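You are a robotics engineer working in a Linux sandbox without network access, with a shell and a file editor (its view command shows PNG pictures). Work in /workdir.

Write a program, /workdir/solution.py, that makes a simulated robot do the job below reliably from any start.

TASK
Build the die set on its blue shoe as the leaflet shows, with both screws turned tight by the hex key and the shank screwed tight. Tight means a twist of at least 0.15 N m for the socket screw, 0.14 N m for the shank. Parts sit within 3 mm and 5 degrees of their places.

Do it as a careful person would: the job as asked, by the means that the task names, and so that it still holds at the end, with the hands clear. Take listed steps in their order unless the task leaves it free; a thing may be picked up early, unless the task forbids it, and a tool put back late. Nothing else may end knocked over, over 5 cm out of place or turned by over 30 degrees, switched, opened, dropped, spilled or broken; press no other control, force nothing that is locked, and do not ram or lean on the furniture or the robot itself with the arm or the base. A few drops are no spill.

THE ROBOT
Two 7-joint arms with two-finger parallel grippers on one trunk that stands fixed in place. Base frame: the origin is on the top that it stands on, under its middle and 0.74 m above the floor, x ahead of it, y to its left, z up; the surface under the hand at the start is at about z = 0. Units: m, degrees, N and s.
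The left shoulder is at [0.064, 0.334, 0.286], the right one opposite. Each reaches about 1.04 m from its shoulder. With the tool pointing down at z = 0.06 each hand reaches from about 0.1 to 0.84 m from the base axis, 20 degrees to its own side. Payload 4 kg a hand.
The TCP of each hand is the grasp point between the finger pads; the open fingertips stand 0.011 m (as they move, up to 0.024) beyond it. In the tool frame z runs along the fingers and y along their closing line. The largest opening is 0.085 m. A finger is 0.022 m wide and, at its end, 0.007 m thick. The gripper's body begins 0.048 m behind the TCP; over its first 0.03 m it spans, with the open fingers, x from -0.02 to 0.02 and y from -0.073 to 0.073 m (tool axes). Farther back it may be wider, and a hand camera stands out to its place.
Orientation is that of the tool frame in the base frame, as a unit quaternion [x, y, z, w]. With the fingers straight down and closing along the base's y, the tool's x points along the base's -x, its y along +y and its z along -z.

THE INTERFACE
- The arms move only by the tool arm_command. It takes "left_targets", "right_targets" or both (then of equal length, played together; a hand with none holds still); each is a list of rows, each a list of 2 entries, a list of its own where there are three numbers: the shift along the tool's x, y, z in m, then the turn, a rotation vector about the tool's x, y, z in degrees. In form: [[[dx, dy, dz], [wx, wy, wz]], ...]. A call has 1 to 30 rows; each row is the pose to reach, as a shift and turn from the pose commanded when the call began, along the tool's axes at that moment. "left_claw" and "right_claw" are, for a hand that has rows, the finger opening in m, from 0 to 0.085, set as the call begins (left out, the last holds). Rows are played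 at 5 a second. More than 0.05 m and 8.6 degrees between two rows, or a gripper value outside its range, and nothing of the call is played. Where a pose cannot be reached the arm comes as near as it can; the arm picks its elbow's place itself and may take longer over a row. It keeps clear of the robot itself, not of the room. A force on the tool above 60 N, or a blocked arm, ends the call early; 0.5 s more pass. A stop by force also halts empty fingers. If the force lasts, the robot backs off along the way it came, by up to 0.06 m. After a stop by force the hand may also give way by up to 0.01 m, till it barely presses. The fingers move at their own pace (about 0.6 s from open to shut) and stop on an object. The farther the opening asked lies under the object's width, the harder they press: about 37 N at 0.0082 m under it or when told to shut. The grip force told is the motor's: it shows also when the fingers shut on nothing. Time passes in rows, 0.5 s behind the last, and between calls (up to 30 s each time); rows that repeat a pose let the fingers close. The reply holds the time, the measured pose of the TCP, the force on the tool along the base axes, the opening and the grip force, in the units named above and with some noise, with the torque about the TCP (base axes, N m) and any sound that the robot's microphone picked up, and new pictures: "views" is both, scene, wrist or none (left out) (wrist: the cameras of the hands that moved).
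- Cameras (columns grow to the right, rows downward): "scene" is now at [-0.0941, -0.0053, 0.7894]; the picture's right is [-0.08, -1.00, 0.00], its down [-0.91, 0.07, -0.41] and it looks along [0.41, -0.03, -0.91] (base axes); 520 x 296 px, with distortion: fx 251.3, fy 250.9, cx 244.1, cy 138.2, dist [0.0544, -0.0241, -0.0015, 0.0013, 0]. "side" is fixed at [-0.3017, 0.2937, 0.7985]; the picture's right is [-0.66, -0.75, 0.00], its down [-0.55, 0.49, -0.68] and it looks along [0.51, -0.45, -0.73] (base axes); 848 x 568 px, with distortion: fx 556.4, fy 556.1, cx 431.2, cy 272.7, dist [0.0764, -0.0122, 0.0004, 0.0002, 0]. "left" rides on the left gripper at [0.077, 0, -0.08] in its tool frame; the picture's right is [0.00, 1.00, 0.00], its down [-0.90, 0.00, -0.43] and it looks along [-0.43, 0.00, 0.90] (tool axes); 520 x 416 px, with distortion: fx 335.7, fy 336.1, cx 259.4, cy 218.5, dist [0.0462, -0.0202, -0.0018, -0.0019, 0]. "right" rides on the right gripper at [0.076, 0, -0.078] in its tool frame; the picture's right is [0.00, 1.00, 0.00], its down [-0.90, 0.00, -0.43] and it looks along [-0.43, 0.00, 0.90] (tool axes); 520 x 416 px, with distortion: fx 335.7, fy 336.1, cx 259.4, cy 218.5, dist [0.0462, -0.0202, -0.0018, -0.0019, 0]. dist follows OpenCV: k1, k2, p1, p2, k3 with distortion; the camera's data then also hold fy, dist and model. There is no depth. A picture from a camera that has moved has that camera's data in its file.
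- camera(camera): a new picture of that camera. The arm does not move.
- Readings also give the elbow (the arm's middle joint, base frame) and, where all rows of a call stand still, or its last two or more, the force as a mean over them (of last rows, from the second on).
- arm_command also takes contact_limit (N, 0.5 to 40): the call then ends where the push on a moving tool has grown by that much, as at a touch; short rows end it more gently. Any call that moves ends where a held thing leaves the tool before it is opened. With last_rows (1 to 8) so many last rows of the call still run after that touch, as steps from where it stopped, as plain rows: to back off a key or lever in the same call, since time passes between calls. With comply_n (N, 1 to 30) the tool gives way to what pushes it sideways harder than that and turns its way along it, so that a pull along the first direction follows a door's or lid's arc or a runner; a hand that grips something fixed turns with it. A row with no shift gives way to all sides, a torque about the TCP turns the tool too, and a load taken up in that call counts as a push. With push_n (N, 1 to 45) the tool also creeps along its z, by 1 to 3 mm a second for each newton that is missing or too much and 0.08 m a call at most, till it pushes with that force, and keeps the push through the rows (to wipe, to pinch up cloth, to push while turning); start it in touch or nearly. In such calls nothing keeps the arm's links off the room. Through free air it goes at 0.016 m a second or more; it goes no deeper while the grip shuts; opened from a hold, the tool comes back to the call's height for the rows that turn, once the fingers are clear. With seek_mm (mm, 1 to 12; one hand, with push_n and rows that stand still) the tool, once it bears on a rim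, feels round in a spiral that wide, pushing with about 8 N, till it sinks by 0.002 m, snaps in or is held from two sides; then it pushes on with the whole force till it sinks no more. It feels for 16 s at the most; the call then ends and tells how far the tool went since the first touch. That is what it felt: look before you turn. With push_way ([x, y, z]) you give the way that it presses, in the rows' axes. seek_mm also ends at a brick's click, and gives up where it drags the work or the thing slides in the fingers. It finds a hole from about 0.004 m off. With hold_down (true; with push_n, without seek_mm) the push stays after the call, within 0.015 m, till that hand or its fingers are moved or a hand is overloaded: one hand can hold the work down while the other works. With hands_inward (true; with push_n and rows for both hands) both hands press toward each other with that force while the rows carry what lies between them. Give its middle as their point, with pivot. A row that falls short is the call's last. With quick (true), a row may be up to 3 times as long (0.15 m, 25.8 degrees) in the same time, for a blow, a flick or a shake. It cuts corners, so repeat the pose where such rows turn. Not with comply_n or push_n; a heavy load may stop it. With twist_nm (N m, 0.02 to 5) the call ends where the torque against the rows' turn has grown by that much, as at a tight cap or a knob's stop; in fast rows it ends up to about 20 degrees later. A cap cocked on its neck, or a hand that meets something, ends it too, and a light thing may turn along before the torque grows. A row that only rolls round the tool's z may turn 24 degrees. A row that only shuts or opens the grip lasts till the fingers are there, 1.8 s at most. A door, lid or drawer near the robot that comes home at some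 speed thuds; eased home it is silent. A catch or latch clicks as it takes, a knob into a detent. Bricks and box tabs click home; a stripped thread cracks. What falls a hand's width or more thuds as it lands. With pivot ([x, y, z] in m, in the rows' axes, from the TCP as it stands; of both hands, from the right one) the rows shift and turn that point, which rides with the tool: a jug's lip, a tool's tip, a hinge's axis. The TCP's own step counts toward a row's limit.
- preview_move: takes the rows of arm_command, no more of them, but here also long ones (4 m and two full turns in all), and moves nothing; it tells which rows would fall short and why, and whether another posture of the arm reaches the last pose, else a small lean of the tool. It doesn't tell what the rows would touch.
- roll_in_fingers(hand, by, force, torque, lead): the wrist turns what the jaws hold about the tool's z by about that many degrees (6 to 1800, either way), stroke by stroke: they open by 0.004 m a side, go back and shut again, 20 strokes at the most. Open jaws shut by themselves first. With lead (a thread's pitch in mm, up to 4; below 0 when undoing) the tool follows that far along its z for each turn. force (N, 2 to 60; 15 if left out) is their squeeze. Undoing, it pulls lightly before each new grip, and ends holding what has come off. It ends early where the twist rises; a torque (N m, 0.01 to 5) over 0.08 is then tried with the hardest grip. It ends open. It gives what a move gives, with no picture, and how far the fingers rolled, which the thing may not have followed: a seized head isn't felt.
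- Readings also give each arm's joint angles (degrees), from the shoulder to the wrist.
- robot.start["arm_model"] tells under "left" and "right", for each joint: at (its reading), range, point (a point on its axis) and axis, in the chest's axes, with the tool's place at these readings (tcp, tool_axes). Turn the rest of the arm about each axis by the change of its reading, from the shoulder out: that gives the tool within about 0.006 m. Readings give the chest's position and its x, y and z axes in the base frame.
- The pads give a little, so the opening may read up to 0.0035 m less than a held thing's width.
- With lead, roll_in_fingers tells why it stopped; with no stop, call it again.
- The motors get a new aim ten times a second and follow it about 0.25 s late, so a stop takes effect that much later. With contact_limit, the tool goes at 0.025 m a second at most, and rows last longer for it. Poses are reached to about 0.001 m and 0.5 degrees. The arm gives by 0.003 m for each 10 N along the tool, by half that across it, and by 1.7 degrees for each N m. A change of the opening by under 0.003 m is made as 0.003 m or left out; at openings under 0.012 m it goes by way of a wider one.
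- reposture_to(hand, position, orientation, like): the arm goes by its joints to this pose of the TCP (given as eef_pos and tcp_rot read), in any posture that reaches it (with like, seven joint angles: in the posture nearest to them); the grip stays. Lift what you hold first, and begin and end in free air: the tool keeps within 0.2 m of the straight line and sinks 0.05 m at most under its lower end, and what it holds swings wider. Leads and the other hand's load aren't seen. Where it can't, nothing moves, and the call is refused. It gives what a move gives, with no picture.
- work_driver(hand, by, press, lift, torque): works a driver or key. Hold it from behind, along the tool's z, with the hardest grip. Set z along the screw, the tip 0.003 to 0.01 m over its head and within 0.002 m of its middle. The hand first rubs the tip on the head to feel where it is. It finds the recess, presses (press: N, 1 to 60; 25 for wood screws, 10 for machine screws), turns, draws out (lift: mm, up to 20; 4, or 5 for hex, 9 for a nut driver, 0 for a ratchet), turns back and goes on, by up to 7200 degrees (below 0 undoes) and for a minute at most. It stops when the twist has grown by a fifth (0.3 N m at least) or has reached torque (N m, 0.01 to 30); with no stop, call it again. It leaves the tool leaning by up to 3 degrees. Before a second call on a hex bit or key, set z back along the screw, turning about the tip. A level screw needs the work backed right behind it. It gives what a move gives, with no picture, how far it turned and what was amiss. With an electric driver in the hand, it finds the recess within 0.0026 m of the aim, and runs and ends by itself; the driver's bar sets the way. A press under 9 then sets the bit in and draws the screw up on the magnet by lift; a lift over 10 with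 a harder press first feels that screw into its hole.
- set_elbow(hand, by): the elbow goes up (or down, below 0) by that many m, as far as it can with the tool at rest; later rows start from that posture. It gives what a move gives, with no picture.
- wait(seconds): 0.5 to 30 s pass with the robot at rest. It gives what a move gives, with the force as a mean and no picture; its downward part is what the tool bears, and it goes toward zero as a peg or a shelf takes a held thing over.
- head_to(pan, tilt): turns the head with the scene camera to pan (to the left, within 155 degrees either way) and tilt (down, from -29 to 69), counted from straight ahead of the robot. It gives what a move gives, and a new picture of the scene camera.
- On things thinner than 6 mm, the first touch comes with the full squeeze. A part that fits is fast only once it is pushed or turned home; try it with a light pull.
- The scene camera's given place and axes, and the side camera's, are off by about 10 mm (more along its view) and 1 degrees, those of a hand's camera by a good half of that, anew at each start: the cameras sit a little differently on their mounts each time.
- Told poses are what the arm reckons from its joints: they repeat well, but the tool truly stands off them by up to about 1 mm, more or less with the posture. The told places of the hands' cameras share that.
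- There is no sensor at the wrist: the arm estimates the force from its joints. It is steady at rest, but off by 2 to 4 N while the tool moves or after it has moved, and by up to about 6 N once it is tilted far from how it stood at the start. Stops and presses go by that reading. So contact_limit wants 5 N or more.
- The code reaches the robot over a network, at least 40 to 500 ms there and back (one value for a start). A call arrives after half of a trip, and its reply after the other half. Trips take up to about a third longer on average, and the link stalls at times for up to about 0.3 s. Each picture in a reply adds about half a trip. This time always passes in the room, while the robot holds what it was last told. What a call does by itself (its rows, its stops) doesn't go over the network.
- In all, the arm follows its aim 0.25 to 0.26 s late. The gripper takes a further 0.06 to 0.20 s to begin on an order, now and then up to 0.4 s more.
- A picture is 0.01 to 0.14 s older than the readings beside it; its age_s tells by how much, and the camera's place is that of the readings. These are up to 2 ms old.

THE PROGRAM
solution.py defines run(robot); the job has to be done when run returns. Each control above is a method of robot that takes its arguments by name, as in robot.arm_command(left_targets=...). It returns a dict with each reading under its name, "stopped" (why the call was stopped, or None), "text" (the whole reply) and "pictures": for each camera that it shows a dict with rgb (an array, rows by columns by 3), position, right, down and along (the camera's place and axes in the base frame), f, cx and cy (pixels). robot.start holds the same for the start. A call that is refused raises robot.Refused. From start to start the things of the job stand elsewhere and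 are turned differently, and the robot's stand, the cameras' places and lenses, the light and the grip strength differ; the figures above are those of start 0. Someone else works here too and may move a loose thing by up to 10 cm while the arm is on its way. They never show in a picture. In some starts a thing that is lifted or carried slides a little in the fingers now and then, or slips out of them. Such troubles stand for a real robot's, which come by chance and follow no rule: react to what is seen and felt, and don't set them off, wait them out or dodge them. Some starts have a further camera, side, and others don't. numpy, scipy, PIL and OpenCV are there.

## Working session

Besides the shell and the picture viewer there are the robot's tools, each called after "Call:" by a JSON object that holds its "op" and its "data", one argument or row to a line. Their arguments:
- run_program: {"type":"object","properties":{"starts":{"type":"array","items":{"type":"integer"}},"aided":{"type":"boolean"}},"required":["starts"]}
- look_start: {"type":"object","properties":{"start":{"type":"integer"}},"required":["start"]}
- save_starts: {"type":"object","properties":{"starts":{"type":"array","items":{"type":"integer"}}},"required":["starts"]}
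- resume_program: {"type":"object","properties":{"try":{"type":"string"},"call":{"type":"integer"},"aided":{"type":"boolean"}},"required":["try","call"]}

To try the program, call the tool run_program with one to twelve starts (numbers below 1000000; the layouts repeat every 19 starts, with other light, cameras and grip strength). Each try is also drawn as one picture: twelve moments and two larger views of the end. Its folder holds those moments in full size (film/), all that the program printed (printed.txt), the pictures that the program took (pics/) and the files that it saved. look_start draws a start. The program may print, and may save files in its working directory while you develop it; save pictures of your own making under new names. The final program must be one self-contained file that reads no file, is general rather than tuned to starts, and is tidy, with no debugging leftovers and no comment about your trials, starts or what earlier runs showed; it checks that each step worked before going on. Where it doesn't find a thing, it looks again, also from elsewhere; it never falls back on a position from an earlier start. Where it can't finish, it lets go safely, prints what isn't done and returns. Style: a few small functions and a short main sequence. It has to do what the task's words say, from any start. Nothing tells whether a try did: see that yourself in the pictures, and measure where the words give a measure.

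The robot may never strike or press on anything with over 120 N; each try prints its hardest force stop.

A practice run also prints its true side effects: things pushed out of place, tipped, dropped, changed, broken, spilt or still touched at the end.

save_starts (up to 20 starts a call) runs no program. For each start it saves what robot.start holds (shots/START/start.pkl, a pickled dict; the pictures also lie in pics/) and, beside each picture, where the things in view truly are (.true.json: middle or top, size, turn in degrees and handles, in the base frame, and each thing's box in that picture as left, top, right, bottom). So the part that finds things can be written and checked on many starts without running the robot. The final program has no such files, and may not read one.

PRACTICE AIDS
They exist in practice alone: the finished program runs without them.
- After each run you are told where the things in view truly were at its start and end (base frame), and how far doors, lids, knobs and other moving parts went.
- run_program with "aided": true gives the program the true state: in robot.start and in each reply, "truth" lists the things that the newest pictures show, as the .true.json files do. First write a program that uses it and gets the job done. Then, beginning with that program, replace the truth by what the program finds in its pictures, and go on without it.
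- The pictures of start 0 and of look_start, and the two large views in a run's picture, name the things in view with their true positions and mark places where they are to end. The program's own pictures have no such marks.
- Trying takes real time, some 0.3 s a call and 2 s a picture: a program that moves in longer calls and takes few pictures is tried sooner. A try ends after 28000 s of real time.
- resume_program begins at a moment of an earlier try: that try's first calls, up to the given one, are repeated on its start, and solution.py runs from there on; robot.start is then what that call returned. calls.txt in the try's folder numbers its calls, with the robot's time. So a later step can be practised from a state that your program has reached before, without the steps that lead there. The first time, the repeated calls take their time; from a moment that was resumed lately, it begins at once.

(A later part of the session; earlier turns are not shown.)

```bash
cd /workdir && cat dev/c_eyes.py
```

```text
# ---------------------------------------------------------------- pictures

def colour_maps(rgb):
    """How much each pixel is of each colour (0 to 1), judged against the wood of the bench."""
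    r, g, b = cv2.split(np.log(cv2.GaussianBlur(np.float32(rgb), (0, 0), 0.7) + 12))
    tones = np.dstack([r - g, b - g, (r + g + b) / 3])
    wood = tones[(abs(tones[..., 0] - 0.22) < 0.17) & (abs(tones[..., 1] + 0.35) < 0.25) & (tones[..., 2] > 4.3)]
    wood = np.median(np.float32([*wood[::23], (0.17, -0.29, 4.9)]), axis=0)
    richness = np.clip((wood[0] - wood[1]) / 0.47, 0.6, 1.1)
    warm, cool, light = cv2.split((tones - wood) / np.float32([richness, richness, 1]))
    red = np.clip((warm + 0.5 * cool - 0.09) / 0.1, 0, 1)
    blue = np.clip((-warm - 0.22) / 0.1, 0, 1)
    dark = np.clip((-light - 0.8) / 0.6, 0, 1) * np.clip((cool + 0.12) / 0.12, 0, 1) * (1 - red)
    steel = np.clip((0.5 * cool - 0.8 * warm - 0.15 * np.clip(light, -0.25, 0.3) - 0.1) / 0.07, 0, 1)
    grey = np.maximum(steel * (1 - red), dark)
    brass = np.clip((-warm - np.maximum(0.53 * cool, 0.3 * cool) - 0.035) / 0.04, 0, 1) * (1 - blue)
    return {"grey": grey, "dark": dark, "blue": (blue + grey) / 2, "red": red, "brass": brass}


class View:
    """A picture freed of its distortion, the place of its camera, and the solids that stood in the way."""

    def __init__(self, picture, blockers, mount=None):
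        self.lens = np.array([[picture["f"], 0, picture["cx"]], [0, picture.get("fy", picture["f"]), picture["cy"]], UP])
        self.size, self.blockers = picture["rgb"].shape[1::-1], blockers
        distortion = np.array(picture.get("dist", np.zeros(5)), float)
        maps = cv2.initUndistortRectifyMap(self.lens, distortion, None, self.lens, self.size, cv2.CV_32FC1)
        self.rgb = cv2.remap(picture["rgb"], *maps, cv2.INTER_CUBIC, borderMode=cv2.BORDER_REPLICATE)
        self.frame = cv2.remap(np.ones(self.rgb.shape[:2], np.float32), *maps, cv2.INTER_NEAREST)
        self.colours = colour_maps(self.rgb)
        self.told = shift(*picture["position"])
        self.told[:3, :3] = Rotation.from_matrix(np.c_[picture["right"], picture["down"], picture["along"]]).as_matrix()
        self.correct(np.zeros(6) if mount is None else mount)

    def correct(self, mount):
        self.pose = self.told @ shift(*mount[:3]) @ turn(*mount[3:])
        self.place, self.projection = self.pose[:3, 3], self.lens @ inv(self.pose)[:3]

    def pixels(self, points):
        own = apply(self.projection, points)
        return own[..., :2] / np.maximum(own[..., 2:], 0.01)

    def ground(self, pixels):
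        ways = np.c_[pixels, np.ones(len(pixels))] @ (self.pose[:3, :3] @ inv(self.lens)).T
        return self.place - ways * self.place[2] / np.minimum(ways[:, 2:], -0.05)

    def in_the_way(self, solids):
        """The solids and the robot, less what carries the camera."""
        return [solid for solid in solids + self.blockers if distance(self.place, [solid]) > 0.022]

    def sees(self, points, solids):
        """Which of the points are in the picture and hidden by none of the solids."""
        sight, size = np.linspace(points.mean(0), self.place, 30), np.ptp(points, axis=0).max()
        solids = [solid for solid in self.in_the_way(solids) if distance(sight, [solid]).min() < size + 0.02]
        length = norm(sight[-1] - sight[0])
        steps = np.geomspace(0.0025, length - 0.03, 36)
        probes = points[:, None] + (self.place - points[:, None]) * steps[:, None] / length
        clear = (distance(probes, solids) > 0.03 * steps - 0.0005).all(1)
        return clear & (sample(self.frame, self.pixels(points)[None])[0] > 0.99)

    def uncovered(self, solids):
        """1 where the picture shows neither the robot nor any of the solids."""
        mask = self.frame.copy()
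        for solid in self.in_the_way(solids):
            points = skin(solid._replace(half=solid.half + 0.002), max(solid.half) / 2)
            points = points[(points - self.place) @ self.pose[:3, 2] > 0.02]
            if len(points):
                cv2.fillConvexPoly(mask, cv2.convexHull(np.int32(np.clip(self.pixels(points), -9999, 9999))), 0)
        return mask

    def from_above(self, image, area, level):
        """The image as a map of an area at that level."""
        plane = (shift(z=level) @ area.corner)[:, [0, 1, 3]] * [CELL, CELL, 1]
        return cv2.warpPerspective(image, self.projection @ plane, area.cells,
                                   flags=cv2.INTER_LINEAR | cv2.WARP_INVERSE_MAP)


def sample(image, pixels):
    return cv2.remap(image, np.float32(pixels), None, cv2.INTER_LINEAR)


def calibrate(views):
    """How a hand's camera truly sits on its mount: its views must then agree on the grain of the bench top."""
    sift = cv2.SIFT_create(1500, contrastThreshold=0.008, enable_precise_upscale=True)
    found = [sift.detectAndCompute(cv2.cvtColor(view.rgb, cv2.COLOR_RGB2GRAY), None) for view in views]
    spots = [np.array([spot.pt for spot in keys]) for keys, _ in found]
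    pairs = []
    for i, j in combinations(range(len(views)), 2):
        matches = cv2.BFMatcher().knnMatch(found[i][1], found[j][1], k=2)
        one, two = np.reshape([(a.queryIdx, a.trainIdx) for a, b in matches if a.distance < 0.8 * b.distance],
                              (-1, 2)).astype(int).T
        near = norm(views[i].ground(spots[i][one]) - views[j].ground(spots[j][two]), axis=1) < 0.03
        pairs.append((views[i], spots[i][one[near]], views[j], spots[j][two[near]]))

    def gaps(mount):
        for view in views:
            view.correct(mount)
        return np.concatenate([(a.ground(one) - b.ground(two))[:, :2].ravel() for a, one, b, two in pairs])

    mount = np.zeros(6)
    for scale in (0.004, 0.001, 0.0004):
        mount = least_squares(gaps, mount, loss="cauchy", f_scale=scale, x_scale=[1, 1, 1, 200, 200, 200]).x
    gaps(mount)
    return mount


# ---------------------------------------------------------------- finding things

CELL, SPAN = 0.002, 160
Area = namedtuple("Area", "corner cells")
IN_RACK = {"thin pillar": 0.006, "thick pillar": 0.006, "hex key": 0.005}
ON_BENCH, IN_HAND = np.array([1, 1, 0, 0, 0, 1]), np.array([1, 0, 1, 0, 1, 0])


@cache
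def rims(kind):
    """Points on a kind's rims, each with a second one a little farther along."""
    shape = KINDS[kind]
    loops = [(frame @ shift(z=end * half[2]), half[:2] - shape.bevel * MM, corner - shape.bevel * MM)
             for frame, half, corner in shape.solids for end in (-1, 1)]
    loops += [(shift(x * MM, y * MM, z * MM), np.full(2, d / 2 * MM), d / 2 * MM) for x, y, z, d in shape.rings]
    pairs = []
    for frame, half, corner in loops:
        angles = np.radians(np.arange(1, 362, 2))
        ways = np.c_[np.cos(angles), np.sin(angles)]
        loop = np.sign(ways) * (half - corner) + ways * corner
        along = np.r_[0, np.cumsum(norm(np.diff(loop, axis=0), axis=1))]
        stops = np.linspace(0, along[-1], int(np.clip(along[-1] / 0.003, 16, 80)), endpoint=False)[:, None] + [0, 1e-4]
        pairs.append(apply(frame, np.stack([*(np.interp(stops, along, column) for column in loop.T), 0 * stops], -1)))
    return np.concatenate(pairs)


def contours(thing, eye):
    """A thing's rims, and the lines along which its sides turn away from the eye."""
    pairs = [apply(thing.pose, rims(thing.kind))]
    for frame, half, corner in thing.solids:
        across = np.cross(UP, apply(inv(frame), eye))
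        stops = np.linspace(-half[2], half[2], int(np.clip(half[2] / 0.0015, 3, 40)))[1:-1, None] + [0, 1e-4]
        for way in (across, -across):
            edge = np.sign(way) * (half - corner) + way / max(norm(way), 1e-9) * corner
            pairs.append(apply(frame, edge + stops[..., None] * UP))
    return np.concatenate(pairs)


def edge_profiles(view, things, solids, motions):
    """How strong an edge the picture shows across each visible contour point, at quarter-pixel steps,
    and by how many such steps each of the motions moves that point."""
    pairs = np.concatenate([contours(thing, view.place) for thing in things])
    pairs = pairs[view.sees(pairs[:, 0], solids + [solid for thing in things for solid in thing.solids])]
    if not len(pairs):
        return np.zeros((0, 2 * SPAN + 1)), np.zeros((0, len(motions)))
    spots, ahead = view.pixels(pairs[:, 0]), view.pixels(pairs[:, 1])
    normals = (ahead - spots)[:, ::-1] * [1, -1] / norm(ahead - spots, axis=1, keepdims=True)
    strip = sample(np.float32(view.rgb), spots[:, None] + normals[:, None] * np.arange(-SPAN - 4, SPAN + 5)[:, None] / 4)
    step = norm((strip[:, 8:] - strip[:, :-8]) @ [[1 / 3, 2, 0], [1 / 3, -2, -2], [1 / 3, 0, 2]], axis=-1)
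    step /= uniform_filter1d(strip.mean(-1), 49)[:, 4:-4] + 25
    rates = [((view.pixels(apply(motion, pairs[:, 0])) - spots) * normals).sum(1) * 4 for motion in motions]
    return step / (step + 0.4), np.transpose(rates)


def fit(things, views, solids, frame, freedom, reach, angle):
    """Moves the things together, by up to reach and angle about the frame's free axes, onto the edges in the views.
    Tells how plainly the views show their edges there."""
    limits = np.diag(freedom * np.repeat([reach, angle], 3))[freedom > 0]
    trials = np.array(list(product(np.linspace(-1, 1, 11), repeat=len(limits))))

    def motion(step):
        return frame @ shift(*step[:3]) @ turn(*step[3:]) @ inv(frame)

    for _ in range(3):
        parts = [edge_profiles(view, things, solids, [motion(limit / 10) for limit in limits]) for view in views]
        strength, rates = (np.concatenate(part) for part in zip(*parts))
        if len(strength) < 12:
            return 0.0
        blurred = maximum_filter1d(strength, 1 + 2 * int(np.abs(rates).sum(1).mean() / 2))
        stops = np.clip(np.rint(10 * trials @ rates.T).astype(int) + SPAN, 0, 2 * SPAN)
        scores = blurred[np.arange(len(strength)), stops].mean(1) - 0.01 * (trials ** 2).sum(1)
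        step = motion(trials[scores.argmax()] @ limits)
        for thing in things:
            thing.pose = step @ thing.pose
        limits = limits / 3.5
    return strength[:, SPAN - 2:SPAN + 3].max(1).mean() - np.median(strength[:, SPAN - 40:SPAN + 41], axis=1).mean()


def template(thing):
    """Weights for a map from above: above zero on the thing, below zero round it."""
    cells = np.arange(-int(0.1 / CELL), int(0.1 / CELL) + 1) * CELL
    grid = np.stack(np.meshgrid(cells, cells, np.linspace(0, thing.middle[2] * 2, 12)), -1)
    gap = distance(grid, thing.solids).min(-1)
    on, round_it = gap < 0.0005, (gap > 0.002) & (gap < 0.008)
    for x, y, _, diameter in thing.shape.rings if thing.upright else ():
        on &= norm(grid[:, :, 0, :2] - [x * MM, y * MM], axis=-1) > diameter / 2 * MM
    rim = int(np.abs(cells)[round_it.any(0) | round_it.any(1)].max() * 1.2 / CELL) + 1
    middle = slice(max(len(cells) // 2 - rim, 0), len(cells) // 2 + rim + 1)
    return np.float32(on / on.sum() - round_it / round_it.sum())[middle, middle]


def candidates(kind, tilt, views, masks, area):
    """The few poses in which the colours of the views speak most for such a thing, with their scores."""
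    level = 0 if tilt else IN_RACK.get(kind, 0)
    model = resting(kind, (0, 0), 0, tilt, level)
    face = model.solids[0]
    height = face.frame[2, 3] + (face.half[2] if face.frame[2, 2] > 0.9 else 0)
    maps = sum(view.from_above(np.dstack([view.colours[model.shape.colour] * mask, mask]), area, height)
               for view, mask in zip(views, masks))
    field, weights = (maps[..., 0] + 0.03) / (maps[..., 1] + 0.1), template(model)
    yaws = np.arange(0, 360 if tilt else model.shape.symmetry or 1, 10)
    turns = [cv2.getRotationMatrix2D((len(weights) // 2,) * 2, -float(yaw), 1) for yaw in yaws]
    scores = np.array([cv2.filter2D(field, -1, cv2.warpAffine(weights, each, weights.shape)) for each in turns])
    best = scores.max(0)
    peaks = np.argwhere((best == maximum_filter(best, 11)) & (best > 0.25))
    for row, column in sorted(peaks, key=lambda peak: -best[tuple(peak)])[:4]:
        place = apply(area.corner, [column * CELL, row * CELL, 0])
        yaw = heading(area.corner[:, 0]) + yaws[scores[:, row, column].argmax()]
        for flip in (0, 180) if len(yaws) == 36 else (0,):
            yield best[row, column], resting(kind, place, yaw + flip, tilt, level)


def best_views(thing, views, solids):
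    probes = apply(thing.pose, rims(thing.kind)[::5, 0])
    shown = [view.sees(probes, solids).mean() / norm(view.place - thing.middle) ** 2 for view in views]
    return [views[i] for i in np.argsort(shown)[::-1][:4] if shown[i] > 0]


def refine(things, views, solids, reach=0.004, angle=6.0):
    """Fits things that rest on the bench as one to the best few views of them."""
    lead, views = things[0], best_views(things[0], views, solids)
    freedom = ON_BENCH * [1, 1, 1, 1, 1, bool(lead.shape.symmetry) or not lead.upright]
    return fit(things, views, solids, shift(*lead.middle), freedom, reach, angle) if views else 0.0


def find(kind, views, solids, area):
    """A thing of that kind in the area, apart from the solids; None if the views show none."""
    masks = [view.uncovered(solids) for view in views]
    found = [(score * refine([thing], views, solids), thing) for tilt in KINDS[kind].rests
             for score, thing in candidates(kind, tilt, views, masks, area)]
    score, thing = max(found, key=lambda pair: pair[0], default=(0, None))
    return thing if score > 0.055 else None


def tint(things, views, solids):
    """How much the top of the first thing has its colour in the views."""
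    top = skin(things[0].solids[0], 0.004)
    top = top[top[:, 2] > top[:, 2].max() - 0.003]
    solids = solids + [solid for thing in things[1:] for solid in thing.solids]
    tones = [sample(view.colours[things[0].shape.colour], view.pixels(top)[None])[0, view.sees(top, solids)]
             for view in best_views(things[0], views, solids)]
    return np.concatenate(tones + [[0.0]]).mean()


def shows(views, things, solids):
    """Whether the views show the things about where they are thought to be; fits them to the views."""
    return refine(things, views, solids) > 0.1 and tint(things, views, solids) > 0.35
```

```bash
cd /workdir && cat dev/d_bench.py
```

```text
# ---------------------------------------------------------------- the bench

HEAD_POST = [rod(104, 0, 80), slab(180, 60, 78, 110, 8, at=(-20, 0)),
             link(np.array([0.03, 0, 0.1]), np.array([-0.09, 0, 0.8]), 0.028)]
# From the shoe as it stands at first: the wall, the shelf on it, and the tins and cartons under that.
BACK = [slab(3000, 100, 0, 2000, at=(0, 520)), slab(3000, 200, 725, 1000, at=(0, 380)),
        slab(3000, 150, 0, 210, at=(0, 395))]
ANYTHING = slab(1100, 560, 0, 125, at=(0, -50))
RACKS = {"thin pillar": [slab(150, 36, 0, 23, at=(56, 0)), slab(196, 24, 0, 8, at=(56, 0))],
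         "hex key": [slab(130, 36, 0, 34, at=(-36, 0)), slab(176, 24, 0, 8, at=(-36, 0))]}
STOCK = ["hex key", "spring", "spring", "stripper plate", "top plate", "die block", "thick pillar", "thin pillar",
         "shank", "screw", "screw", "punch", "bush"]


class Bench:
    """What is known of the things on the bench, and the two arms that work at it."""

    def __init__(self, robot):
        self.robot, self.arms = robot, [Arm(robot, "left"), Arm(robot, "right")]
        self.fixed, self.racks = list(HEAD_POST), {}
        self.loose, self.die = [], []
        self.frame = self.leaflet = None
        self.working = self.arms[0]

    def solids(self, *but):
        things = [thing for thing in self.loose + self.die if thing not in but and thing is not self.working.load]
        return self.fixed + sum(self.racks.values(), []) + [solid for thing in things for solid in thing.solids]

    def obstacles(self, arm, *but):
        other = self.arms[arm is self.arms[0]]
        return self.solids(*but) + other.solids(other.home, other.posture(other.home)[1])

    def view(self, camera, picture=None):
        picture = picture or self.robot.camera(camera=camera)["pictures"][camera]
        mount = {arm.name: arm.mount for arm in self.arms}.get(camera)
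        return View(picture, [solid for arm in self.arms for solid in arm.solids(arm.pose, arm.elbow)], mount)

    def way(self, arm, goal, opening=None):
        load = placed(arm.grip, arm.load.shape.solids) if arm.load else []
        return arm.route(arm.pose, goal, outline(opening or arm.opening, load), self.obstacles(arm))

    def try_to_go(self, arm, goal):
        self.use(arm)
        way = self.way(arm, goal)
        if not way or not arm.can_follow(way):
            return False
        arm.follow(way)
        arm.raise_elbow()
        return True

    def go(self, arm, goal):
        if not self.try_to_go(arm, goal):
            raise Trouble(f"the {arm.name} arm has no clear way")

    def use(self, arm):
        """Sends the other arm home."""
        if self.working is not arm:
            self.go(self.working, self.working.home)
            self.working = arm


def find_bearings(bench):
    """Finds the shoe with the head camera: the bench is laid out square to it."""
    area, view = Area(shift(0.05, -0.5), (300, 500)), bench.view("scene", bench.robot.start["pictures"]["scene"])
    for pan in (0, 25, -25, None):
        shoe = find("shoe", [view], [], area)
        if shoe:
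            bench.frame = shoe.pose @ turn(z=0 if shoe.pose[0, 1] > 0 else 180)
            bench.fixed += placed(bench.frame, BACK)
            return
        if pan is not None:
            view = bench.view("scene", bench.robot.head_to(pan=pan, tilt=60)["pictures"]["scene"])
    raise Trouble("the shoe was not found")


def spread_arms(bench):
    """Gives each arm a home out to its side, as far as the wall allows, and sends it there."""
    solids = bench.fixed + placed(bench.frame, [ANYTHING, slab(1100, 200, 0, 265, at=(0, 385))])
    for arm in sorted(bench.arms, key=lambda arm: -abs(arm.pose[1, 3])):
        arm.move(shift(z=0.32 - arm.pose[2, 3]) @ arm.pose @ turn(z=0.6 * arm.wound), OPEN)
        arm.raise_elbow()
        for bearing in (70, 45, 20, 0, -10, -20, -30):
            arm.home = arm.unpolar(bearing * arm.side, 0.38, 0.32)
            way = arm.route(arm.pose, arm.home, outline(OPEN), solids)
            if way and arm.can_follow(way):
                arm.follow(way)
                arm.raise_elbow()
                break
        else:
            raise Trouble(f"the {arm.name} arm has no room")


def find_leaflet(bench):
    view = bench.view("scene", bench.robot.head_to(pan=heading(apply(bench.frame, [0, 0.3, 0])), tilt=55)["pictures"]["scene"])
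    guesses = [Thing("leaflet", bench.frame @ shift(x, 0.29)) for x in (-0.12, -0.06, 0, 0.06, 0.12)]
    bench.leaflet = max(guesses, key=lambda guess: refine([guess], [view], [], 0.05, 10))


def sweep(bench, arm, offset):
    """Pictures from above of all that lies on an arm's side of the bench."""
    poses, rings = [], [(0.36, 0.26, 0, -20), (0.32, 0.27)]
    for bearing in (40, 5, -30, -60, -85):
        poses += [arm.unpolar((bearing + offset) * arm.side, *ring) for ring in rings]
        rings.reverse()
    if arm.mount is None:
        place = (*bench.frame[:2, 3], 0.17)
        poses += [downward(place, heading(place - arm.shoulder) + spin * arm.side, pitch)
                  for spin, pitch in ((95, -12), (0, 0), (-95, 0))]
    bench.use(arm)
    arm.fingers(OPEN)
    views = [bench.view(arm.name) for pose in poses if bench.try_to_go(arm, pose)]
    if arm.mount is None:
        arm.mount = calibrate(views)
    return views


def take_stock(bench, views):
    """Brings what is known of the things up to date with the views; tells the kinds that are missing."""
    area = Area(bench.frame @ shift(-0.56, -0.34), (520, 295))
    if not bench.die or not shows(views, bench.die, bench.solids(*bench.die)):
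        shoe = find("shoe", views, bench.fixed, area)
        if not shoe:
            return ["shoe"]
        step = shoe.pose @ inv(bench.die[0].pose) if bench.die else None
        bench.die = [shoe] + [Thing(thing.kind, step @ thing.pose) for thing in bench.die[1:]]
    bench.loose = [thing for thing in bench.loose if shows(views, [thing], bench.solids(thing))]
    missing = []
    for kind, count in Counter(STOCK).items():
        for _ in range(count - sum(thing.kind == kind for thing in bench.loose + bench.die)):
            thing = find(kind, views, bench.solids(), area)
            if not thing:
                missing.append(kind)
                continue
            bench.loose.append(thing)
            if kind in RACKS and kind not in bench.racks and thing.upright:
                bench.racks[kind] = placed(shift(*thing.pose[:2, 3]) @ turn(*rotvec(bench.frame)), RACKS[kind])
    return missing


def survey(bench):
    """Looks the bench over, and again from elsewhere while something is missing."""
    views, fixed = [], bench.fixed
    for offset in (0, -15):
        bench.fixed = fixed + ([] if bench.die else placed(bench.frame, [ANYTHING])
                               + placed(shift(z=0.02), bench.leaflet.solids))
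        for arm in sorted(bench.arms, key=lambda arm: arm is not bench.working):
            views += sweep(bench, arm, offset)
        if not bench.die:
            refine([bench.leaflet], views, [], 0.03, 4)
            fixed = fixed + bench.leaflet.solids
        bench.fixed = fixed
        if not take_stock(bench, views):
            return


# ---------------------------------------------------------------- taking and setting down

# Where a thing is held: how far up its axis, how wide it is there, and how far the fingers reach below that (mm).
HOLDS = {"die block": (8, 48, 6), "bush": (12, 20, 4.5), "stripper plate": (6, 48, 4.5), "screw": (42, 13, 5.5),
         "thin pillar": (85, 16, 10), "thick pillar": (85, 20, 10), "spring": (38, 30, 10), "top plate": (6, 40, 4.5),
         "punch": (53, 16, 6), "shank": (43, 20, 9), "hex key": (108, 16, 10)}
PLAY, LIFT, HOVER = 0.009, 0.045, 0.012
Grasp = namedtuple("Grasp", "pick grip width bother")
Plan = namedtuple("Plan", "arm grasp opening goal")


def closings(thing, anyhow):
    """How the fingers can close on a thing: the height on its axis and the width there (mm), and the tool's yaw."""
    height, width, _ = HOLDS[thing.kind]
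    if thing.upright and not thing.shape.symmetry:
        return [(height, width, yaw) for yaw in range(0, 360, 15)]
    ways, length = [(height, width, 0)] + [(height, 60, 90)] * (width == 48), thing.height / MM
    if anyhow and not thing.upright:
        ways += [(length / 2, length, 90)] * int(length < 70)
        for height in (0.55 * length, 0.2 * length):
            body = min(thing.shape.solids, key=lambda solid: distance(UP * height * MM, [solid]))
            ways.append((height, 2 * body.half[1] / MM, 0))
    along = heading(thing.pose[:, 0 if thing.upright else 2])
    return [(height, width, along + yaw + flip) for height, width, yaw in ways for flip in (0, 180)]


def grasps(thing, pitches, anyhow):
    """Tool poses with the lowest corner of the pads just under a hold. A rod that is only to be got out of a tight
    place may also be taken askew, so that the closing fingers turn it, or with the hand leaning to one side."""
    twists = list(product((0, 20, -20), (0, 10, -10))) if anyhow and not thing.upright else [(0, 0)]
    for (height, width, yaw), pitch, (skew, roll) in product(closings(thing, anyhow), pitches, twists):
        point, corner = apply(thing.pose, UP * height * MM), [-0.011 * np.sign(pitch), 0, fingertip(width * MM)]
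        under = min(HOLDS[thing.kind][2] * MM, point[2] - 0.0012 - 0.0003 * abs(roll))
        hand = (turn(z=yaw) @ shift(corner[0] * np.cos(np.radians(2 * pitch)), 0, -under) @ turn(x=180 + roll)
                @ turn(y=pitch) @ shift(*np.negative(corner)))
        if not (roll and width > 25):
            yield Grasp(shift(*point) @ turn(z=skew) @ hand, inv(shift(*point) @ hand) @ thing.pose, width * MM,
                        abs(skew) + abs(roll) + 5 * (width != HOLDS[thing.kind][1]))


def span(thing, grasp):
    """How wide the fingers have to be to come down round a thing."""
    points = np.concatenate([skin(solid, 0.004) for solid in thing.solids])
    own = apply(inv(grasp.pick), points - np.outer([0, 0.005, 0.01, 0.02], UP)[:, None])
    between = (abs(own[..., 0]) < 0.013) & (own[..., 2] < fingertip(grasp.width) + 0.002)
    return 2 * abs(own[..., 1][between]).max(initial=grasp.width / 2)


def awkwardness(arm, pose):
    """Leaning is awkward, most of all with the camera low; so are a wound wrist and a long or short reach."""
    lean, state = np.degrees(np.arcsin(pose[2, 0])), arm.polar(pose)
    return lean ** 2 / (40 if lean > 0 else 20) + abs(state[5]) / 10 + 60 * abs(state[1] - 0.42)


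def room(arm, pose, rise, opening, solids):
    """How much room the hand has at a pose and straight above it; none if the arm cannot be there."""
    poses = line(shift(z=rise + 0.01) @ pose, pose, 0.015)
    if min(arm.slack(pose), arm.slack(poses[0])) < 2:
        return 0.0
    return arm.clearance(poses, outline(opening), solids)


def plans(bench, thing, goals, rise, pitches, anyhow=False):
    """The ways to take a thing and bring it, from rise above, down to one of the goals; the easiest first."""
    def cost(arm, grasp):
        lean = np.degrees(np.arcsin((goals[0] @ inv(grasp.grip))[2, 0]))
        return (awkwardness(arm, grasp.pick) + lean ** 2 / (40 if lean > 0 else 10) + grasp.bother
                + 10 * (arm is not bench.working))

    picks = [(arm, grasp) for grasp in grasps(thing, pitches, anyhow) for arm in bench.arms
             if (goals[0] @ inv(grasp.grip))[2, 2] < -0.2 and arm.slack(grasp.pick) > 2]
    picks.sort(key=lambda pick: cost(*pick))
    solids, measured = {arm: bench.obstacles(arm, thing) for arm in bench.arms}, {}
    for (least, most), (index, (arm, grasp)) in product([(0.007, 9), (0.003, 0.007), (0.0005, 0.003)], enumerate(picks)):
        if index not in measured:
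            opening = span(thing, grasp) + PLAY - 0.003 * anyhow
            measured[index] = opening, room(arm, grasp.pick, LIFT, opening, solids[arm])
        opening, free = measured[index]
        if not least < free <= most:
            continue
        for goal in sorted(goals, key=lambda goal: awkwardness(arm, goal @ inv(grasp.grip))):
            place = goal @ inv(grasp.grip)
            if room(arm, place, rise, grasp.width + PLAY, solids[arm]) > 0.001:
                load = outline(grasp.width, placed(grasp.grip, thing.shape.solids))
                carry = arm.route(shift(z=LIFT) @ grasp.pick, shift(z=rise) @ place, load, solids[arm])
                if carry:
                    yield Plan(arm, grasp, opening, goal), carry + [place]
                    break


def choose(bench, *task):
    """The easiest plan that the robot can follow, or None."""
    for plan, carry in islice(plans(bench, *task), 25):
        bench.use(plan.arm)
        way = bench.way(plan.arm, shift(z=LIFT) @ plan.grasp.pick, plan.opening)
        if way and plan.arm.can_follow(way + [plan.grasp.pick], carry):
            return plan
    return None


def take(bench, thing, plan):
    arm, grasp, before = plan.arm, plan.grasp, thing.pose
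    arm.fingers(plan.opening)
    bench.go(arm, shift(z=LIFT) @ grasp.pick)
    if not shows([bench.view(arm.name)], [thing], bench.solids(thing)):
        raise Trouble(f"the {thing.kind} is not where it was")
    pick = thing.pose @ inv(before) @ grasp.pick
    arm.move(shift(z=LIFT * 0.8) @ pick)
    if arm.feel(pick, 9):
        raise Trouble(f"the fingers met something on their way to the {thing.kind}")
    arm.fingers(0)
    if not grasp.width - 0.004 < arm.opening < plan.opening - 0.004:
        raise Trouble(f"the fingers missed the {thing.kind}")
    miss = inv(arm.pose) @ pick
    arm.load, arm.grip = thing, shift(*miss[:3, 3] * [1, 0, 1]) @ turn(y=rotvec(miss)[1]) @ grasp.grip
    arm.move(shift(z=LIFT) @ arm.pose, step=0.015)


def let_go(arm, rise=LIFT):
    arm.load = None
    arm.fingers(arm.opening + PLAY)
    arm.move(shift(z=rise) @ arm.pose, step=0.02)


def check_grip(bench, arm, view):
    """Corrects the grip if the view shows that the load has slid in the fingers."""
    seen = Thing(arm.load.kind, arm.load.pose)
    plain = fit([seen], [view], [], arm.pose @ shift(z=0.015), IN_HAND, 0.005, 8)
    return seen, plain


def set_down(bench, arm, goal):
    bench.go(arm, shift(z=LIFT) @ goal @ inv(arm.grip))
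    check_grip(bench, arm, bench.view(arm.name))
    arm.feel(shift(z=-0.002) @ goal @ inv(arm.grip), 7, 0.003)
    arm.load.pose = shift(z=goal[2, 3] - arm.load.pose[2, 3]) @ arm.load.pose
    let_go(arm)


def open_places(bench, thing, tilt):
    """Poses for a thing with that tilt at a few open places on the bench, the roomiest and nearest first."""
    grid = apply(bench.frame, list(product(np.arange(-0.36, 0.37, 0.02), np.arange(-0.18, 0.15, 0.02), [0.01])))
    free = np.minimum(distance(grid, bench.solids(thing) + [arm.base for arm in bench.arms]), 0.11)
    reach = np.min([norm((grid - arm.shoulder)[:, :2], axis=1) for arm in bench.arms], axis=0)
    worth = np.where((free > 0.05) & (reach > 0.28), free - 0.08 * norm(grid - thing.middle, axis=1), -1)
    spots = [thing.middle]
    for index in np.argsort(-worth):
        if worth[index] > -1 and len(spots) < 7 and norm(grid[index] - spots, axis=1).min() > 0.06:
            spots.append(grid[index])
    return [[resting(thing.kind, spot, yaw, tilt).pose for yaw in range(0, 360, 30)] for spot in spots[1:]]


def take_for(bench, thing, goals, rise, pitches):
    """Takes a thing so that it can be brought down to one of the goals, if need be by way of an open place."""
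    plan = choose(bench, thing, goals, rise, pitches)
    start, tilt = thing.pose, np.degrees(np.arccos(np.clip(thing.pose[2, 2], -1, 1)))
    for poses in [] if plan else open_places(bench, thing, tilt):
        stops = []
        for thing.pose in poses:
            stops += [thing.pose for _ in islice(plans(bench, thing, goals, rise, pitches), 2, 3)]
        thing.pose = start
        detour = stops and choose(bench, thing, stops, LIFT, range(-40, 61, 10), True)
        if detour:
            take(bench, thing, detour)
            set_down(bench, detour.arm, detour.goal)
            plan = choose(bench, thing, goals, rise, pitches)
            break
    if not plan:
        raise Trouble(f"the {thing.kind} cannot be reached")
    take(bench, thing, plan)
    return plan


def fetch(bench, kind, goals, rise):
    """Takes a thing of that kind for one of the goals, and tells the plan. Of what lies on its side, thin pins go in
    from a leaning hand; the rest is stood up first."""
    things = [thing for thing in bench.loose if thing.kind == kind]
    if not things:
        raise Trouble(f"the {kind} was not found")
    thing = max(things, key=lambda thing: distance(thing.middle, bench.solids(thing)))
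    leaning = (-20, -30, -40, 40, 50, 60)
    if not thing.upright and kind in ("screw", "punch"):
        return take_for(bench, thing, goals, rise, leaning)
    if not thing.upright:
        plan = take_for(bench, thing, sum(open_places(bench, thing, 0), []), LIFT, leaning)
        set_down(bench, plan.arm, plan.goal)
    return take_for(bench, thing, goals, rise, (0,) if kind in ("hex key", "shank") else (0, 15, -15, 30, -30, 40))
```

```bash
cd /workdir && cat dev/e_build.py dev/wrap.py dev/extra.py build.py dev/fake.py plan_test.py dev/lab.py
```

```text
# ---------------------------------------------------------------- building the die

def aim(bench, arm, seat, height):
    """The tool pose that has the load at that height over a seat (a pose in the shoe's frame)."""
    return shift(z=height) @ bench.die[0].pose @ seat @ inv(arm.grip)


def line_up(bench, arm, seat, height):
    """Brings the load over a seat, and looks at both from there."""
    bench.go(arm, aim(bench, arm, seat, height + HOVER))
    view = bench.view(arm.name)
    check_grip(bench, arm, view)
    if not shows([view], bench.die, bench.solids(*bench.die) + arm.load.solids):
        raise Trouble("the shoe is not where it was")
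    arm.move(aim(bench, arm, seat, height + 0.005), step=0.005)


def slide_in(bench, arm, seat, depth, free):
    """Lowers the load along its guide till it is free above its seat."""
    def left():
        return arm.load.pose[2, 3] - seat[2, 3]

    for attempt in range(3):
        line_up(bench, arm, seat, depth)
        arm.feel(aim(bench, arm, seat, free or -0.003), 8, 0.004)
        if left() > depth - 0.0015 and attempt:
            arm.push(12, seek_mm=3)
        if free + 0.0015 < left() < depth - 0.0015:
            arm.feel(shift(z=free - left() - 0.006) @ arm.pose, 30, 0.003)
        if left() < free + 0.0015:
            return
        arm.move(shift(z=depth + HOVER - left()) @ arm.pose, step=0.01)
    raise Trouble(f"the {arm.load.kind} does not go in")


def fit_part(bench, kind, place, entry, free=0.0):
    """Puts a part's foot at a place on the shoe. It meets its guide at the height entry, and is let go
    from free above its place (mm)."""
    depth, free = (entry - place[2]) * MM, free * MM
    above = shift(z=free) @ bench.die[0].pose @ shift(*np.array(place) * MM)
    goals = [above @ turn(z=yaw) for yaw in range(0, 360, KINDS[kind].symmetry or 20)]
    plan = fetch(bench, kind, goals, depth - free + HOVER)
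    arm, thing, seat = plan.arm, plan.arm.load, inv(bench.die[0].pose) @ shift(z=-free) @ plan.goal
    slide_in(bench, arm, seat, depth, free)
    if kind == "shank":
        screw_on(arm)
    let_go(arm, max(depth, LIFT))
    thing.pose = bench.die[0].pose @ seat
    bench.loose.remove(thing)
    bench.die.append(thing)


def press_home(bench, force):
    """Presses on the part that was fitted last with the shut fingertips."""
    arm, thing = bench.working, bench.die[-1]
    top = apply(thing.pose, UP * thing.height)
    arm.fingers(0)
    poses = [downward(top + UP * fingertip(0), yaw) for yaw in range(0, 360, 30)]
    for pose in sorted(poses, key=lambda pose: norm(rotvec(inv(arm.pose) @ pose))):
        if room(arm, shift(z=0.004) @ pose, 0.02, 0, bench.obstacles(arm)) > 0.002 and bench.try_to_go(arm, shift(z=0.02) @ pose):
            arm.feel(shift(z=-0.002) @ pose, 10, 0.003)
            arm.push(force)
            arm.push(5, 4)
            proud = arm.pose[2, 3] - pose[2, 3]
            arm.move(shift(z=LIFT) @ arm.pose)
            if proud > 0.0015:
                raise Trouble(f"the {thing.kind} does not go home")
            return
    raise Trouble(f"the {thing.kind} cannot be pressed")


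def screw_on(arm):
    for _ in range(3):
        reply = arm.read(arm.robot.roll_in_fingers(hand=arm.name, by=1440, force=20, torque=0.25, lead=2))
        if "twist" in reply["text"]:
            return


def tighten_screws(bench):
    screws = [thing for thing in bench.die if thing.kind == "screw"]
    goals = [screws[0].pose @ shift(z=screws[0].height) @ turn(z=yaw) for yaw in range(0, 360, 20)]
    plan = fetch(bench, "hex key", goals, HOVER + 0.005)
    arm, stand = plan.arm, shift(z=-LIFT) @ plan.arm.load.pose
    for screw in screws:
        heads = [screw.pose @ shift(z=screw.height) @ turn(z=yaw) for yaw in range(0, 360, 20)]
        heads.sort(key=lambda head: norm(rotvec(inv(arm.load.pose) @ head)))
        head = next(head for head in heads if room(arm, head @ inv(arm.grip), HOVER, arm.opening, bench.obstacles(arm)) > 0.005)
        for _ in range(4):
            line_up(bench, arm, inv(bench.die[0].pose) @ head, 0.001)
            reply = arm.read(arm.robot.work_driver(hand=arm.name, by=3600, press=10, lift=5, torque=0.3))
            sunk = screw.pose[2, 3] + screw.height - arm.load.pose[2, 3]
            arm.move(shift(z=sunk + 0.015) @ arm.pose, step=0.01)
            if "twist" in reply["text"]:
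                break
        screw.pose = shift(z=-0.01) @ screw.pose
    bench.go(arm, shift(z=LIFT) @ stand @ inv(arm.grip))
    check_grip(bench, arm, bench.view(arm.name))
    arm.feel(stand @ inv(arm.grip), 8, 0.004)
    let_go(arm)


STEPS = {
    "die block": (fit_part, "die block", (0, 0, 20), 42),
    "bush": (fit_part, "bush", (0, 0, 20), 36, 10.5),
    "pressing the bush": (press_home, 45),
    "stripper plate": (fit_part, "stripper plate", (0, 0, 36), 42),
    "first screw": (fit_part, "screw", (*TAPPED[0], 20), 48, 8),
    "second screw": (fit_part, "screw", (*TAPPED[1], 20), 48, 8),
    "tightening the screws": (tighten_screws,),
    "thin pillar": (fit_part, "thin pillar", (-56, 0, 3), 20),
    "thick pillar": (fit_part, "thick pillar", (56, 0, 3), 20),
    "first spring": (fit_part, "spring", (-56, 0, 20), 103),
    "second spring": (fit_part, "spring", (56, 0, 20), 103),
    "top plate": (fit_part, "top plate", (0, 0, 70), 103),
    "punch": (fit_part, "punch", (0, 0, 40.5), 90.5, 8),
    "shank": (fit_part, "shank", (0, 0, 88), 96.5),
}


def recover(bench):
    arm = bench.working
    if arm.load and arm.opening > 0.004:
        raise Trouble("still holding")
    let_go(arm)
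    survey(bench)


def carry_out(bench, name):
    action, *details = STEPS[name]
    for attempt in range(3):
        try:
            return action(bench, *details)
        except Trouble:
            if attempt == 2:
                raise
            recover(bench)


def run(robot):
    bench, left = Bench(robot), list(STEPS)
    try:
        find_bearings(bench)
        spread_arms(bench)
        find_leaflet(bench)
        survey(bench)
        while left:
            carry_out(bench, left[0])
            left.pop(0)
    except (Trouble, robot.Refused) as trouble:
        print(f"Stopped because {trouble}. Not done: {', '.join(left)}.")
    bench.go(bench.working, bench.working.home)
# ================================================================ development wrapper (not part of the final file)
import pickle as _pk, time as _time, traceback as _tb, re as _re
np.set_printoptions(precision=1, suppress=True, linewidth=200)
_NAMES = {'die shoe': 'shoe', 'die bush': 'bush', 'die spring': 'spring', 'socket screw': 'screw'}
_S = dict(n=0, t=0.0, truth=[], bench=None, recs=[], quiet=False)
def P(*a): print(f"[{_S['n']} {_S['t']:.0f}s]", *a, file=open('log.txt', 'a'))
def _special(text):
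    return ' | '.join(l for l in text.split('\n') if l.strip() and not _re.match(r'^(time_s|left_|right_|chest |head pan|truth|\s|New picture|Picture)', l))[:420]
class _Robot:
    def __init__(s, robot): s.r = robot; s.start = robot.start; s.Refused = robot.Refused
    def __getattr__(s, name):
        f = getattr(s.r, name)
        def call(**k):
            try: r = f(**k)
            except Exception as e:
                _S['n'] += 1; P('REFUSED', name, str(e)[:300]); raise
            _S['n'] += 1; _S['t'] = r.get('time_s', _S['t'])
            if r.get('pictures') and 'truth' in r: _S['truth'] = r['truth']
            opts = {a: b for a, b in k.items() if 'targets' not in a and a != 'push_way'}
            hand = k.get('hand') or ('left' if 'left_targets' in k else 'right')
            if name == 'preview_move':
                if 'fall short' in r['text']: P('preview:', r['text'][:200].replace('\n', ' '))
            elif name not in ('camera', 'set_elbow', 'head_to') and (r.get('stopped') or set(opts) - {hand + '_claw'} or opts.get(hand + '_claw') == 0 or 'sound' in r['text'].lower()):
                b = _S['bench']; a = b.arms[hand == 'right']; ld = ''
                if a.load:
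                    p = shift(*r[hand + '_eef_pos']); p[:3, :3] = Rotation.from_quat(r[hand + '_tcp_rot']).as_matrix()
                    q = inv(b.die[0].pose) @ p @ a.grip; ld = f"load {q[:3, 3] * 1000} tilt {np.degrees(np.arccos(min(q[2, 2], 1))):.1f}"
                P(' ', name[:8], hand[0], ' '.join(f'{x[:7]}={y}' for x, y in opts.items() if x != 'hand'), f"z={r[hand + '_eef_pos'][2] * 1000:.1f} F={np.array(r[hand + '_force'])} w={r[hand + '_grip_width'] * 1000:.1f}", ld, _special(r['text']))
            return r
        return call
def _err(thing):
    c = [t for t in _S['truth'] if _NAMES.get(t['name'], t['name']) == thing.kind]
    if not c: return ''
    t = min(c, key=lambda t: norm(thing.middle - t['centre']))
    return f"err {(thing.middle - t['centre']) * 1000} tilt {t['tilt']}" + (f" yaw {(heading(thing.pose[:, 0]) - t['yaw'] + 90) % 180 - 90:.1f}" if thing.shape.symmetry else '')
def _state(b): return dict(die=[(t.kind, t.pose) for t in b.die], loose=[(t.kind, t.pose) for t in b.loose], fixed=[tuple(s) for s in b.fixed], racks={k: [tuple(s) for s in v] for k, v in b.racks.items()}, frame=b.frame, working=b.arms.index(b.working),
                           arms=[dict(home=a.home, mount=a.mount, grip=a.grip, pose=a.pose, elbow=a.elbow, opening=a.opening, load=b.loose.index(a.load) if a.load in b.loose else None) for a in b.arms], n=_S['n'], truth=_S['truth'])
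def _restore(b, st):
    b.die = [Thing(*t) for t in st['die']]; b.loose = [Thing(*t) for t in st['loose']]; b.fixed = [Solid(*s) for s in st['fixed']]
    b.racks = {k: [Solid(*s) for s in v] for k, v in st['racks'].items()}; b.frame = st['frame']; b.working = b.arms[st['working']]
    for a, d in zip(b.arms, st['arms']):
        a.home, a.mount, a.grip, a.pose, a.elbow, a.opening = d['home'], d['mount'], d['grip'], d['pose'], d['elbow'], d['opening']
        a.load = None if d['load'] is None else b.loose[d['load']]
def _patch(name, after=None, before=None):
    f = globals()[name]
    def g(*a, **k):
        if before: before(*a, **k)
        t0 = _time.process_time(); r = f(*a, **k); _S['cpu'] = _time.process_time() - t0
        if after: after(r, *a, **k)
        return r
    globals()[name] = g
_init = Bench.__init__
def _binit(s, robot): _init(s, robot); _S['bench'] = s
Bench.__init__ = _binit
_view = Bench.view
def _bview(s, camera, picture=None):
    v = _view(s, camera, picture)
    _pk.dump((_S['n'], camera, _tb.extract_stack()[-2].name, _state(s)), open('views.pkl', 'ab')); return v
Bench.view = _bview
def _tinit(s, text): Exception.__init__(s, text); P('TROUBLE', text)
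Trouble.__init__ = _tinit
def _before_step(b, name):
    _pk.dump(_state(b), open(f"state_{name.replace(' ', '_')}.pkl", 'wb')); P('==', name)
    if name == STOP_AT: raise Trouble('dev stop')
_patch('carry_out', before=_before_step)
_patch('take_stock', lambda r, b, v: P('stock: missing', r, len(v), 'views', f"{_S['cpu']:.0f}s", '; '.join(f"{t.kind} {t.middle[:2] * 1000}" + ('' if t.upright else ' L') for t in b.die[:1] + b.loose)))
_patch('choose', lambda p, b, t, *a: P(' choose', t.kind, f"{_S['cpu']:.1f}s", p and f"{p.arm.name} w {p.grasp.width * 1000:.0f} bother {p.grasp.bother} pitch {np.degrees(np.arcsin(p.grasp.pick[2, 0])):.0f} spin {p.arm.polar(p.grasp.pick)[5]:.0f} -> pitch {np.degrees(np.arcsin((p.goal @ inv(p.grasp.grip))[2, 0])):.0f} spin {p.arm.polar(p.goal @ inv(p.grasp.grip))[5]:.0f}"))
exec(EXTRA)
_run = run
def run(robot):
    try:
        if RESUME:
            st = _pk.load(open(f"/workdir/runs/{RESUME[0]}/state_{RESUME[1].replace(' ', '_')}.pkl", 'rb')); _S['n'] = st['n']
            first = _pk.load(open(f"/workdir/runs/{RESUME[0]}/start.pkl", 'rb')); _pk.dump(first, open('start.pkl', 'wb'))
            r = _Robot(robot); r.start = first; b = Bench(r); _restore(b, st)
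            names = list(STEPS)
            for name in names[names.index(RESUME[1]):]: carry_out(b, name)
            b.go(b.working, b.working.home)
        else:
            _pk.dump(dict(robot.start), open('start.pkl', 'wb'))
            _run(_Robot(robot))
        P('END')
    except Exception:
        P(_tb.format_exc()); print('CRASH', _tb.format_exc()[-300:])
def shows(views, things, solids):
    p0 = things[0].pose; e = refine(things, views, solids); c = tint(things, views, solids); d = inv(p0) @ things[0].pose
    ok = e > 0.1
    if len(views) == 1 or not ok: P('  shows', things[0].kind, f"edge {e:.2f} tint {c:.2f} moved {d[:2, 3] * 1000} {rotvec(d)[2]:.1f}", _err(things[0]))
    return ok
def _grip(r, b, arm, view):
    seen, plain = r; d = inv(arm.pose @ shift(z=0.015)) @ seen.pose @ inv(arm.load.pose) @ arm.pose @ shift(z=0.015)
    P('  grip', f"edge {plain:.2f} slide {d[:3, 3] * 1000} {rotvec(d)[1]:.1f}", 'belief', _err(arm.load), 'seen', _err(seen))
_patch('check_grip', _grip)
"""python3 build.py final | dev [stop=STEP] [resume=RUN:STEP]"""
import sys, glob, pickle
core='\n\n\n'.join(open(p).read().strip() for p in sorted(glob.glob('dev/[a-e]_*.py')))+'\n'
if sys.argv[1]=='final': open('solution.py','w').write(core)
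else:
    o=dict(a.split('=',1) for a in sys.argv[2:]); res=tuple(o['resume'].split(':')) if 'resume' in o else None
    open('solution.py','w').write(core+f"\n\nSTOP_AT={o.get('stop')!r}\nRESUME={res!r}\nEXTRA={open('dev/extra.py').read()!r}\n"+open('dev/wrap.py').read())
    if res: print('call',pickle.load(open(f"runs/{res[0]}/state_{res[1].replace(' ','_')}.pkl",'rb'))['n'])
compile(open('solution.py').read(),'solution.py','exec')
"""kinematic stand-in for the robot, to catch programming errors offline"""
import pickle, numpy as np, copy, sys
from scipy.spatial.transform import Rotation as Rot
sys.path.insert(0,'/workdir')
import tools_truth, os
class Fake:
    class Refused(Exception): pass
    def __init__(s, n):
        s.start=pickle.load(open(f'/workdir/shots/{n}/start.pkl','rb'))
        cwd=os.getcwd(); os.chdir('/workdir'); s.start['truth']=tools_truth.truth(n); os.chdir(cwd)
        s.r=copy.copy(s.start); s.r['stopped']=None; s.n=0; s.elbow=None
    def arm_command(s, **k):
        for h in ('left','right'):
            if f'{h}_targets' in k:
                rows=np.array(k[f'{h}_targets']); s.n+=len(rows)
                p=np.vstack([np.zeros((1,3)),rows[:,0]]); R=Rot.from_rotvec(np.vstack([np.zeros((1,3)),rows[:,1]]),degrees=True)
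                assert np.linalg.norm(np.diff(p,axis=0),axis=1).max()<=0.05, np.linalg.norm(np.diff(p,axis=0),axis=1)
                assert np.degrees((R[:-1].inv()*R[1:]).magnitude()).max()<=8.6
                R0=Rot.from_quat(s.r[f'{h}_tcp_rot'])
                s.r[f'{h}_eef_pos']=np.array(s.r[f'{h}_eef_pos'])+R0.apply(rows[-1,0]); s.r[f'{h}_tcp_rot']=(R0*R[-1]).as_quat()
                if f'{h}_claw' in k: s.r[f'{h}_grip_width']=k[f'{h}_claw']
                if s.elbow: s.r[f'{h}_elbow']=s.elbow(h,s.r)
        return dict(s.r)
    def set_elbow(s, **k): return dict(s.r)
    def preview_move(s, **k): return {'text':'ok'}
    def camera(s, camera): return {'pictures':s.start['pictures']}
"""runs the whole program on a kinematic fake with true places, to check the planning"""
exec(open('dev/lab.py').read())
import fake, tools_truth, traceback
class F(fake.Fake):
    def arm_command(s,**k):
        b=s.bench
        for a in b.arms:
            if k.get(a.name+'_claw')==0 and s.want: k[a.name+'_claw']=s.want; s.want=None
        r=super().arm_command(**k); return r
    def roll_in_fingers(s,**k): return dict(s.r,text='the twist rose')
    def work_driver(s,**k): return dict(s.r,text='the twist rose')
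    def head_to(s,**k): return {'pictures':s.start['pictures']}
_take=take
def take(bench,thing,plan):
    bench.robot.want=plan.grasp.width; g=plan.grasp; OUT.append(f"{thing.kind[:7]} {plan.arm.name[0]}{np.degrees(np.arcsin(g.pick[2, 0])):.0f}>{np.degrees(np.arcsin((plan.goal @ inv(g.grip))[2, 0])):.0f}"+(f'b{g.bother}' if g.bother else '')+(lambda r:f' r{r*1000:.1f}' if r<0.007 else '')(room(plan.arm,g.pick,LIFT,plan.opening,bench.obstacles(plan.arm,thing)))); return _take(bench,thing,plan)
shows=lambda *a: True
check_grip=lambda *a: None
calibrate=lambda v: np.zeros(6)
refine0=refine
def find_leaflet(b):
    lf=[t for t in b.robot.start['truth'] if t['name']=='leaflet'][0]
    b.leaflet=Thing('leaflet',shift(*lf['centre'][:2])@turn(z=lf['yaw'])@shift(0,-0.03))
    globals()['refine']=lambda *a:0.3
    Bench.view=lambda s,c,p=None:None
def take_stock(b,views):
    OUT.append(f'{len(views)} views')
    if b.die: return []
    T=[Thing(*t) for t in pickle.load(open(f'shots/{n}/seen.pkl','rb'))] if n<12 else true_things(b.robot.start['truth']); b.die=[t for t in T if t.kind=='shoe']; b.loose=[t for t in T if t.kind not in('shoe','leaflet')]
    for t in b.loose:
        if t.kind in RACKS: b.racks[t.kind]=placed(shift(*t.pose[:2, 3]) @ turn(*rotvec(b.frame)), RACKS[t.kind])
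    return []
_I=Bench.__init__; _V=Bench.view
def I(s,r): _I(s,r); r.bench=s
Bench.__init__=I
def T(s,t): Exception.__init__(s,t); OUT.append('TROUBLE '+t+' @'+'/'.join(f'{f.name}:{f.lineno}' for f in traceback.extract_stack()[-4:-1]))
Trouble.__init__=T
for n in map(int,sys.argv[1:]):
    OUT=[]; Bench.view=_V; refine=refine0
    r=F(n); r.want=None; t0=time.time()
    try: run(r)
    except Exception: traceback.print_exc()
    print(n,f'{time.time()-t0:.0f}s {r.n} rows',', '.join(OUT),flush=True)
"""offline harness: loads the dev parts into one namespace and the survey data"""
import sys, pickle, os, glob, time, json
sys.path[:0]=['/workdir','/workdir/dev']
for part in sorted(glob.glob('/workdir/dev/[a-e]_*.py')): exec(compile(open(part).read(), part, 'exec'))
np.set_printoptions(precision=3, suppress=True, linewidth=200)
NAMES={'die shoe':'shoe','die bush':'bush','die spring':'spring','socket screw':'screw'}
def true_things(truth):
    out=[]
    for t in truth:
        k=NAMES.get(t['name'],t['name'])
        if k not in KINDS or any(o.kind==k and norm(o.middle[:2]-t['centre'][:2])<0.005 for o in out): continue
        lev={'thin pillar':0.006,'thick pillar':0.006,'hex key':0.005}.get(k,0)
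        out.append(resting(k,t['centre'],t['yaw']+(180 if t['tilt'] else 0),t['tilt'],lev))
    if not any(o.kind=='shoe' for o in out):
        t=[t for t in truth if t['name']=='thin pillar'][0]
        out.append(Thing('shoe',shift(*t['centre'][:2])@turn(z=t['yaw'])@shift(-0.159,0.03)))
    return out
class R0:
    def __init__(s,start): s.start=start
def survey_data(n, run='009'):
    log,truth,start=pickle.load(open(f'/workdir/runs/{run}_start{n}/log.pkl','rb'))
    arms=[Arm(R0(start),h) for h in('left','right')]
    for a in arms: a.opening=0.085
    views={'left':[],'right':[],'scene':[]}
    for name,tag,pic,pose,state in log:
        v=View(pic,[s for a,(p,e) in zip(arms,state) for s in a.solids(p,e)]); v.tag=tag; v.tool=pose; v.name=name; views[name].append(v)
    f=f'/workdir/runs/{run}_start{n}/mount.pkl'
    if not os.path.exists(f): pickle.dump({h:calibrate(views[h]) for h in('left','right')},open(f,'wb'))
    mounts=pickle.load(open(f,'rb'))
    for h in mounts:
        for v in views[h]: v.correct(mounts[h])
    return views,true_things(truth),truth,start,mounts
def draw(view, things, zoom=None, scale=3, solids=(), half=60):
    im=view.rgb[...,::-1].copy(); o=np.zeros(2)
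    if zoom is not None:
        c=view.pixels(zoom); o=np.round(c-half); im=cv2.getRectSubPix(im,(2*half+1,2*half+1),tuple(map(float,o+half)))
    im=cv2.resize(im,None,fx=scale,fy=scale,interpolation=cv2.INTER_CUBIC)
    for t in things:
        p=contours(t,view.place)[:,0]; p=p[view.sees(p,list(solids)+[s for u in things for s in u.solids])]
        for q in (view.pixels(p)-o+0.5)*scale-0.5:
            x,y=int(round(q[0])),int(round(q[1]))
            if 0<=y<im.shape[0] and 0<=x<im.shape[1]: cv2.circle(im,(x,y),1 if scale>=3 else 0,(0,255,0),-1)
    return im
from mont import mont
```

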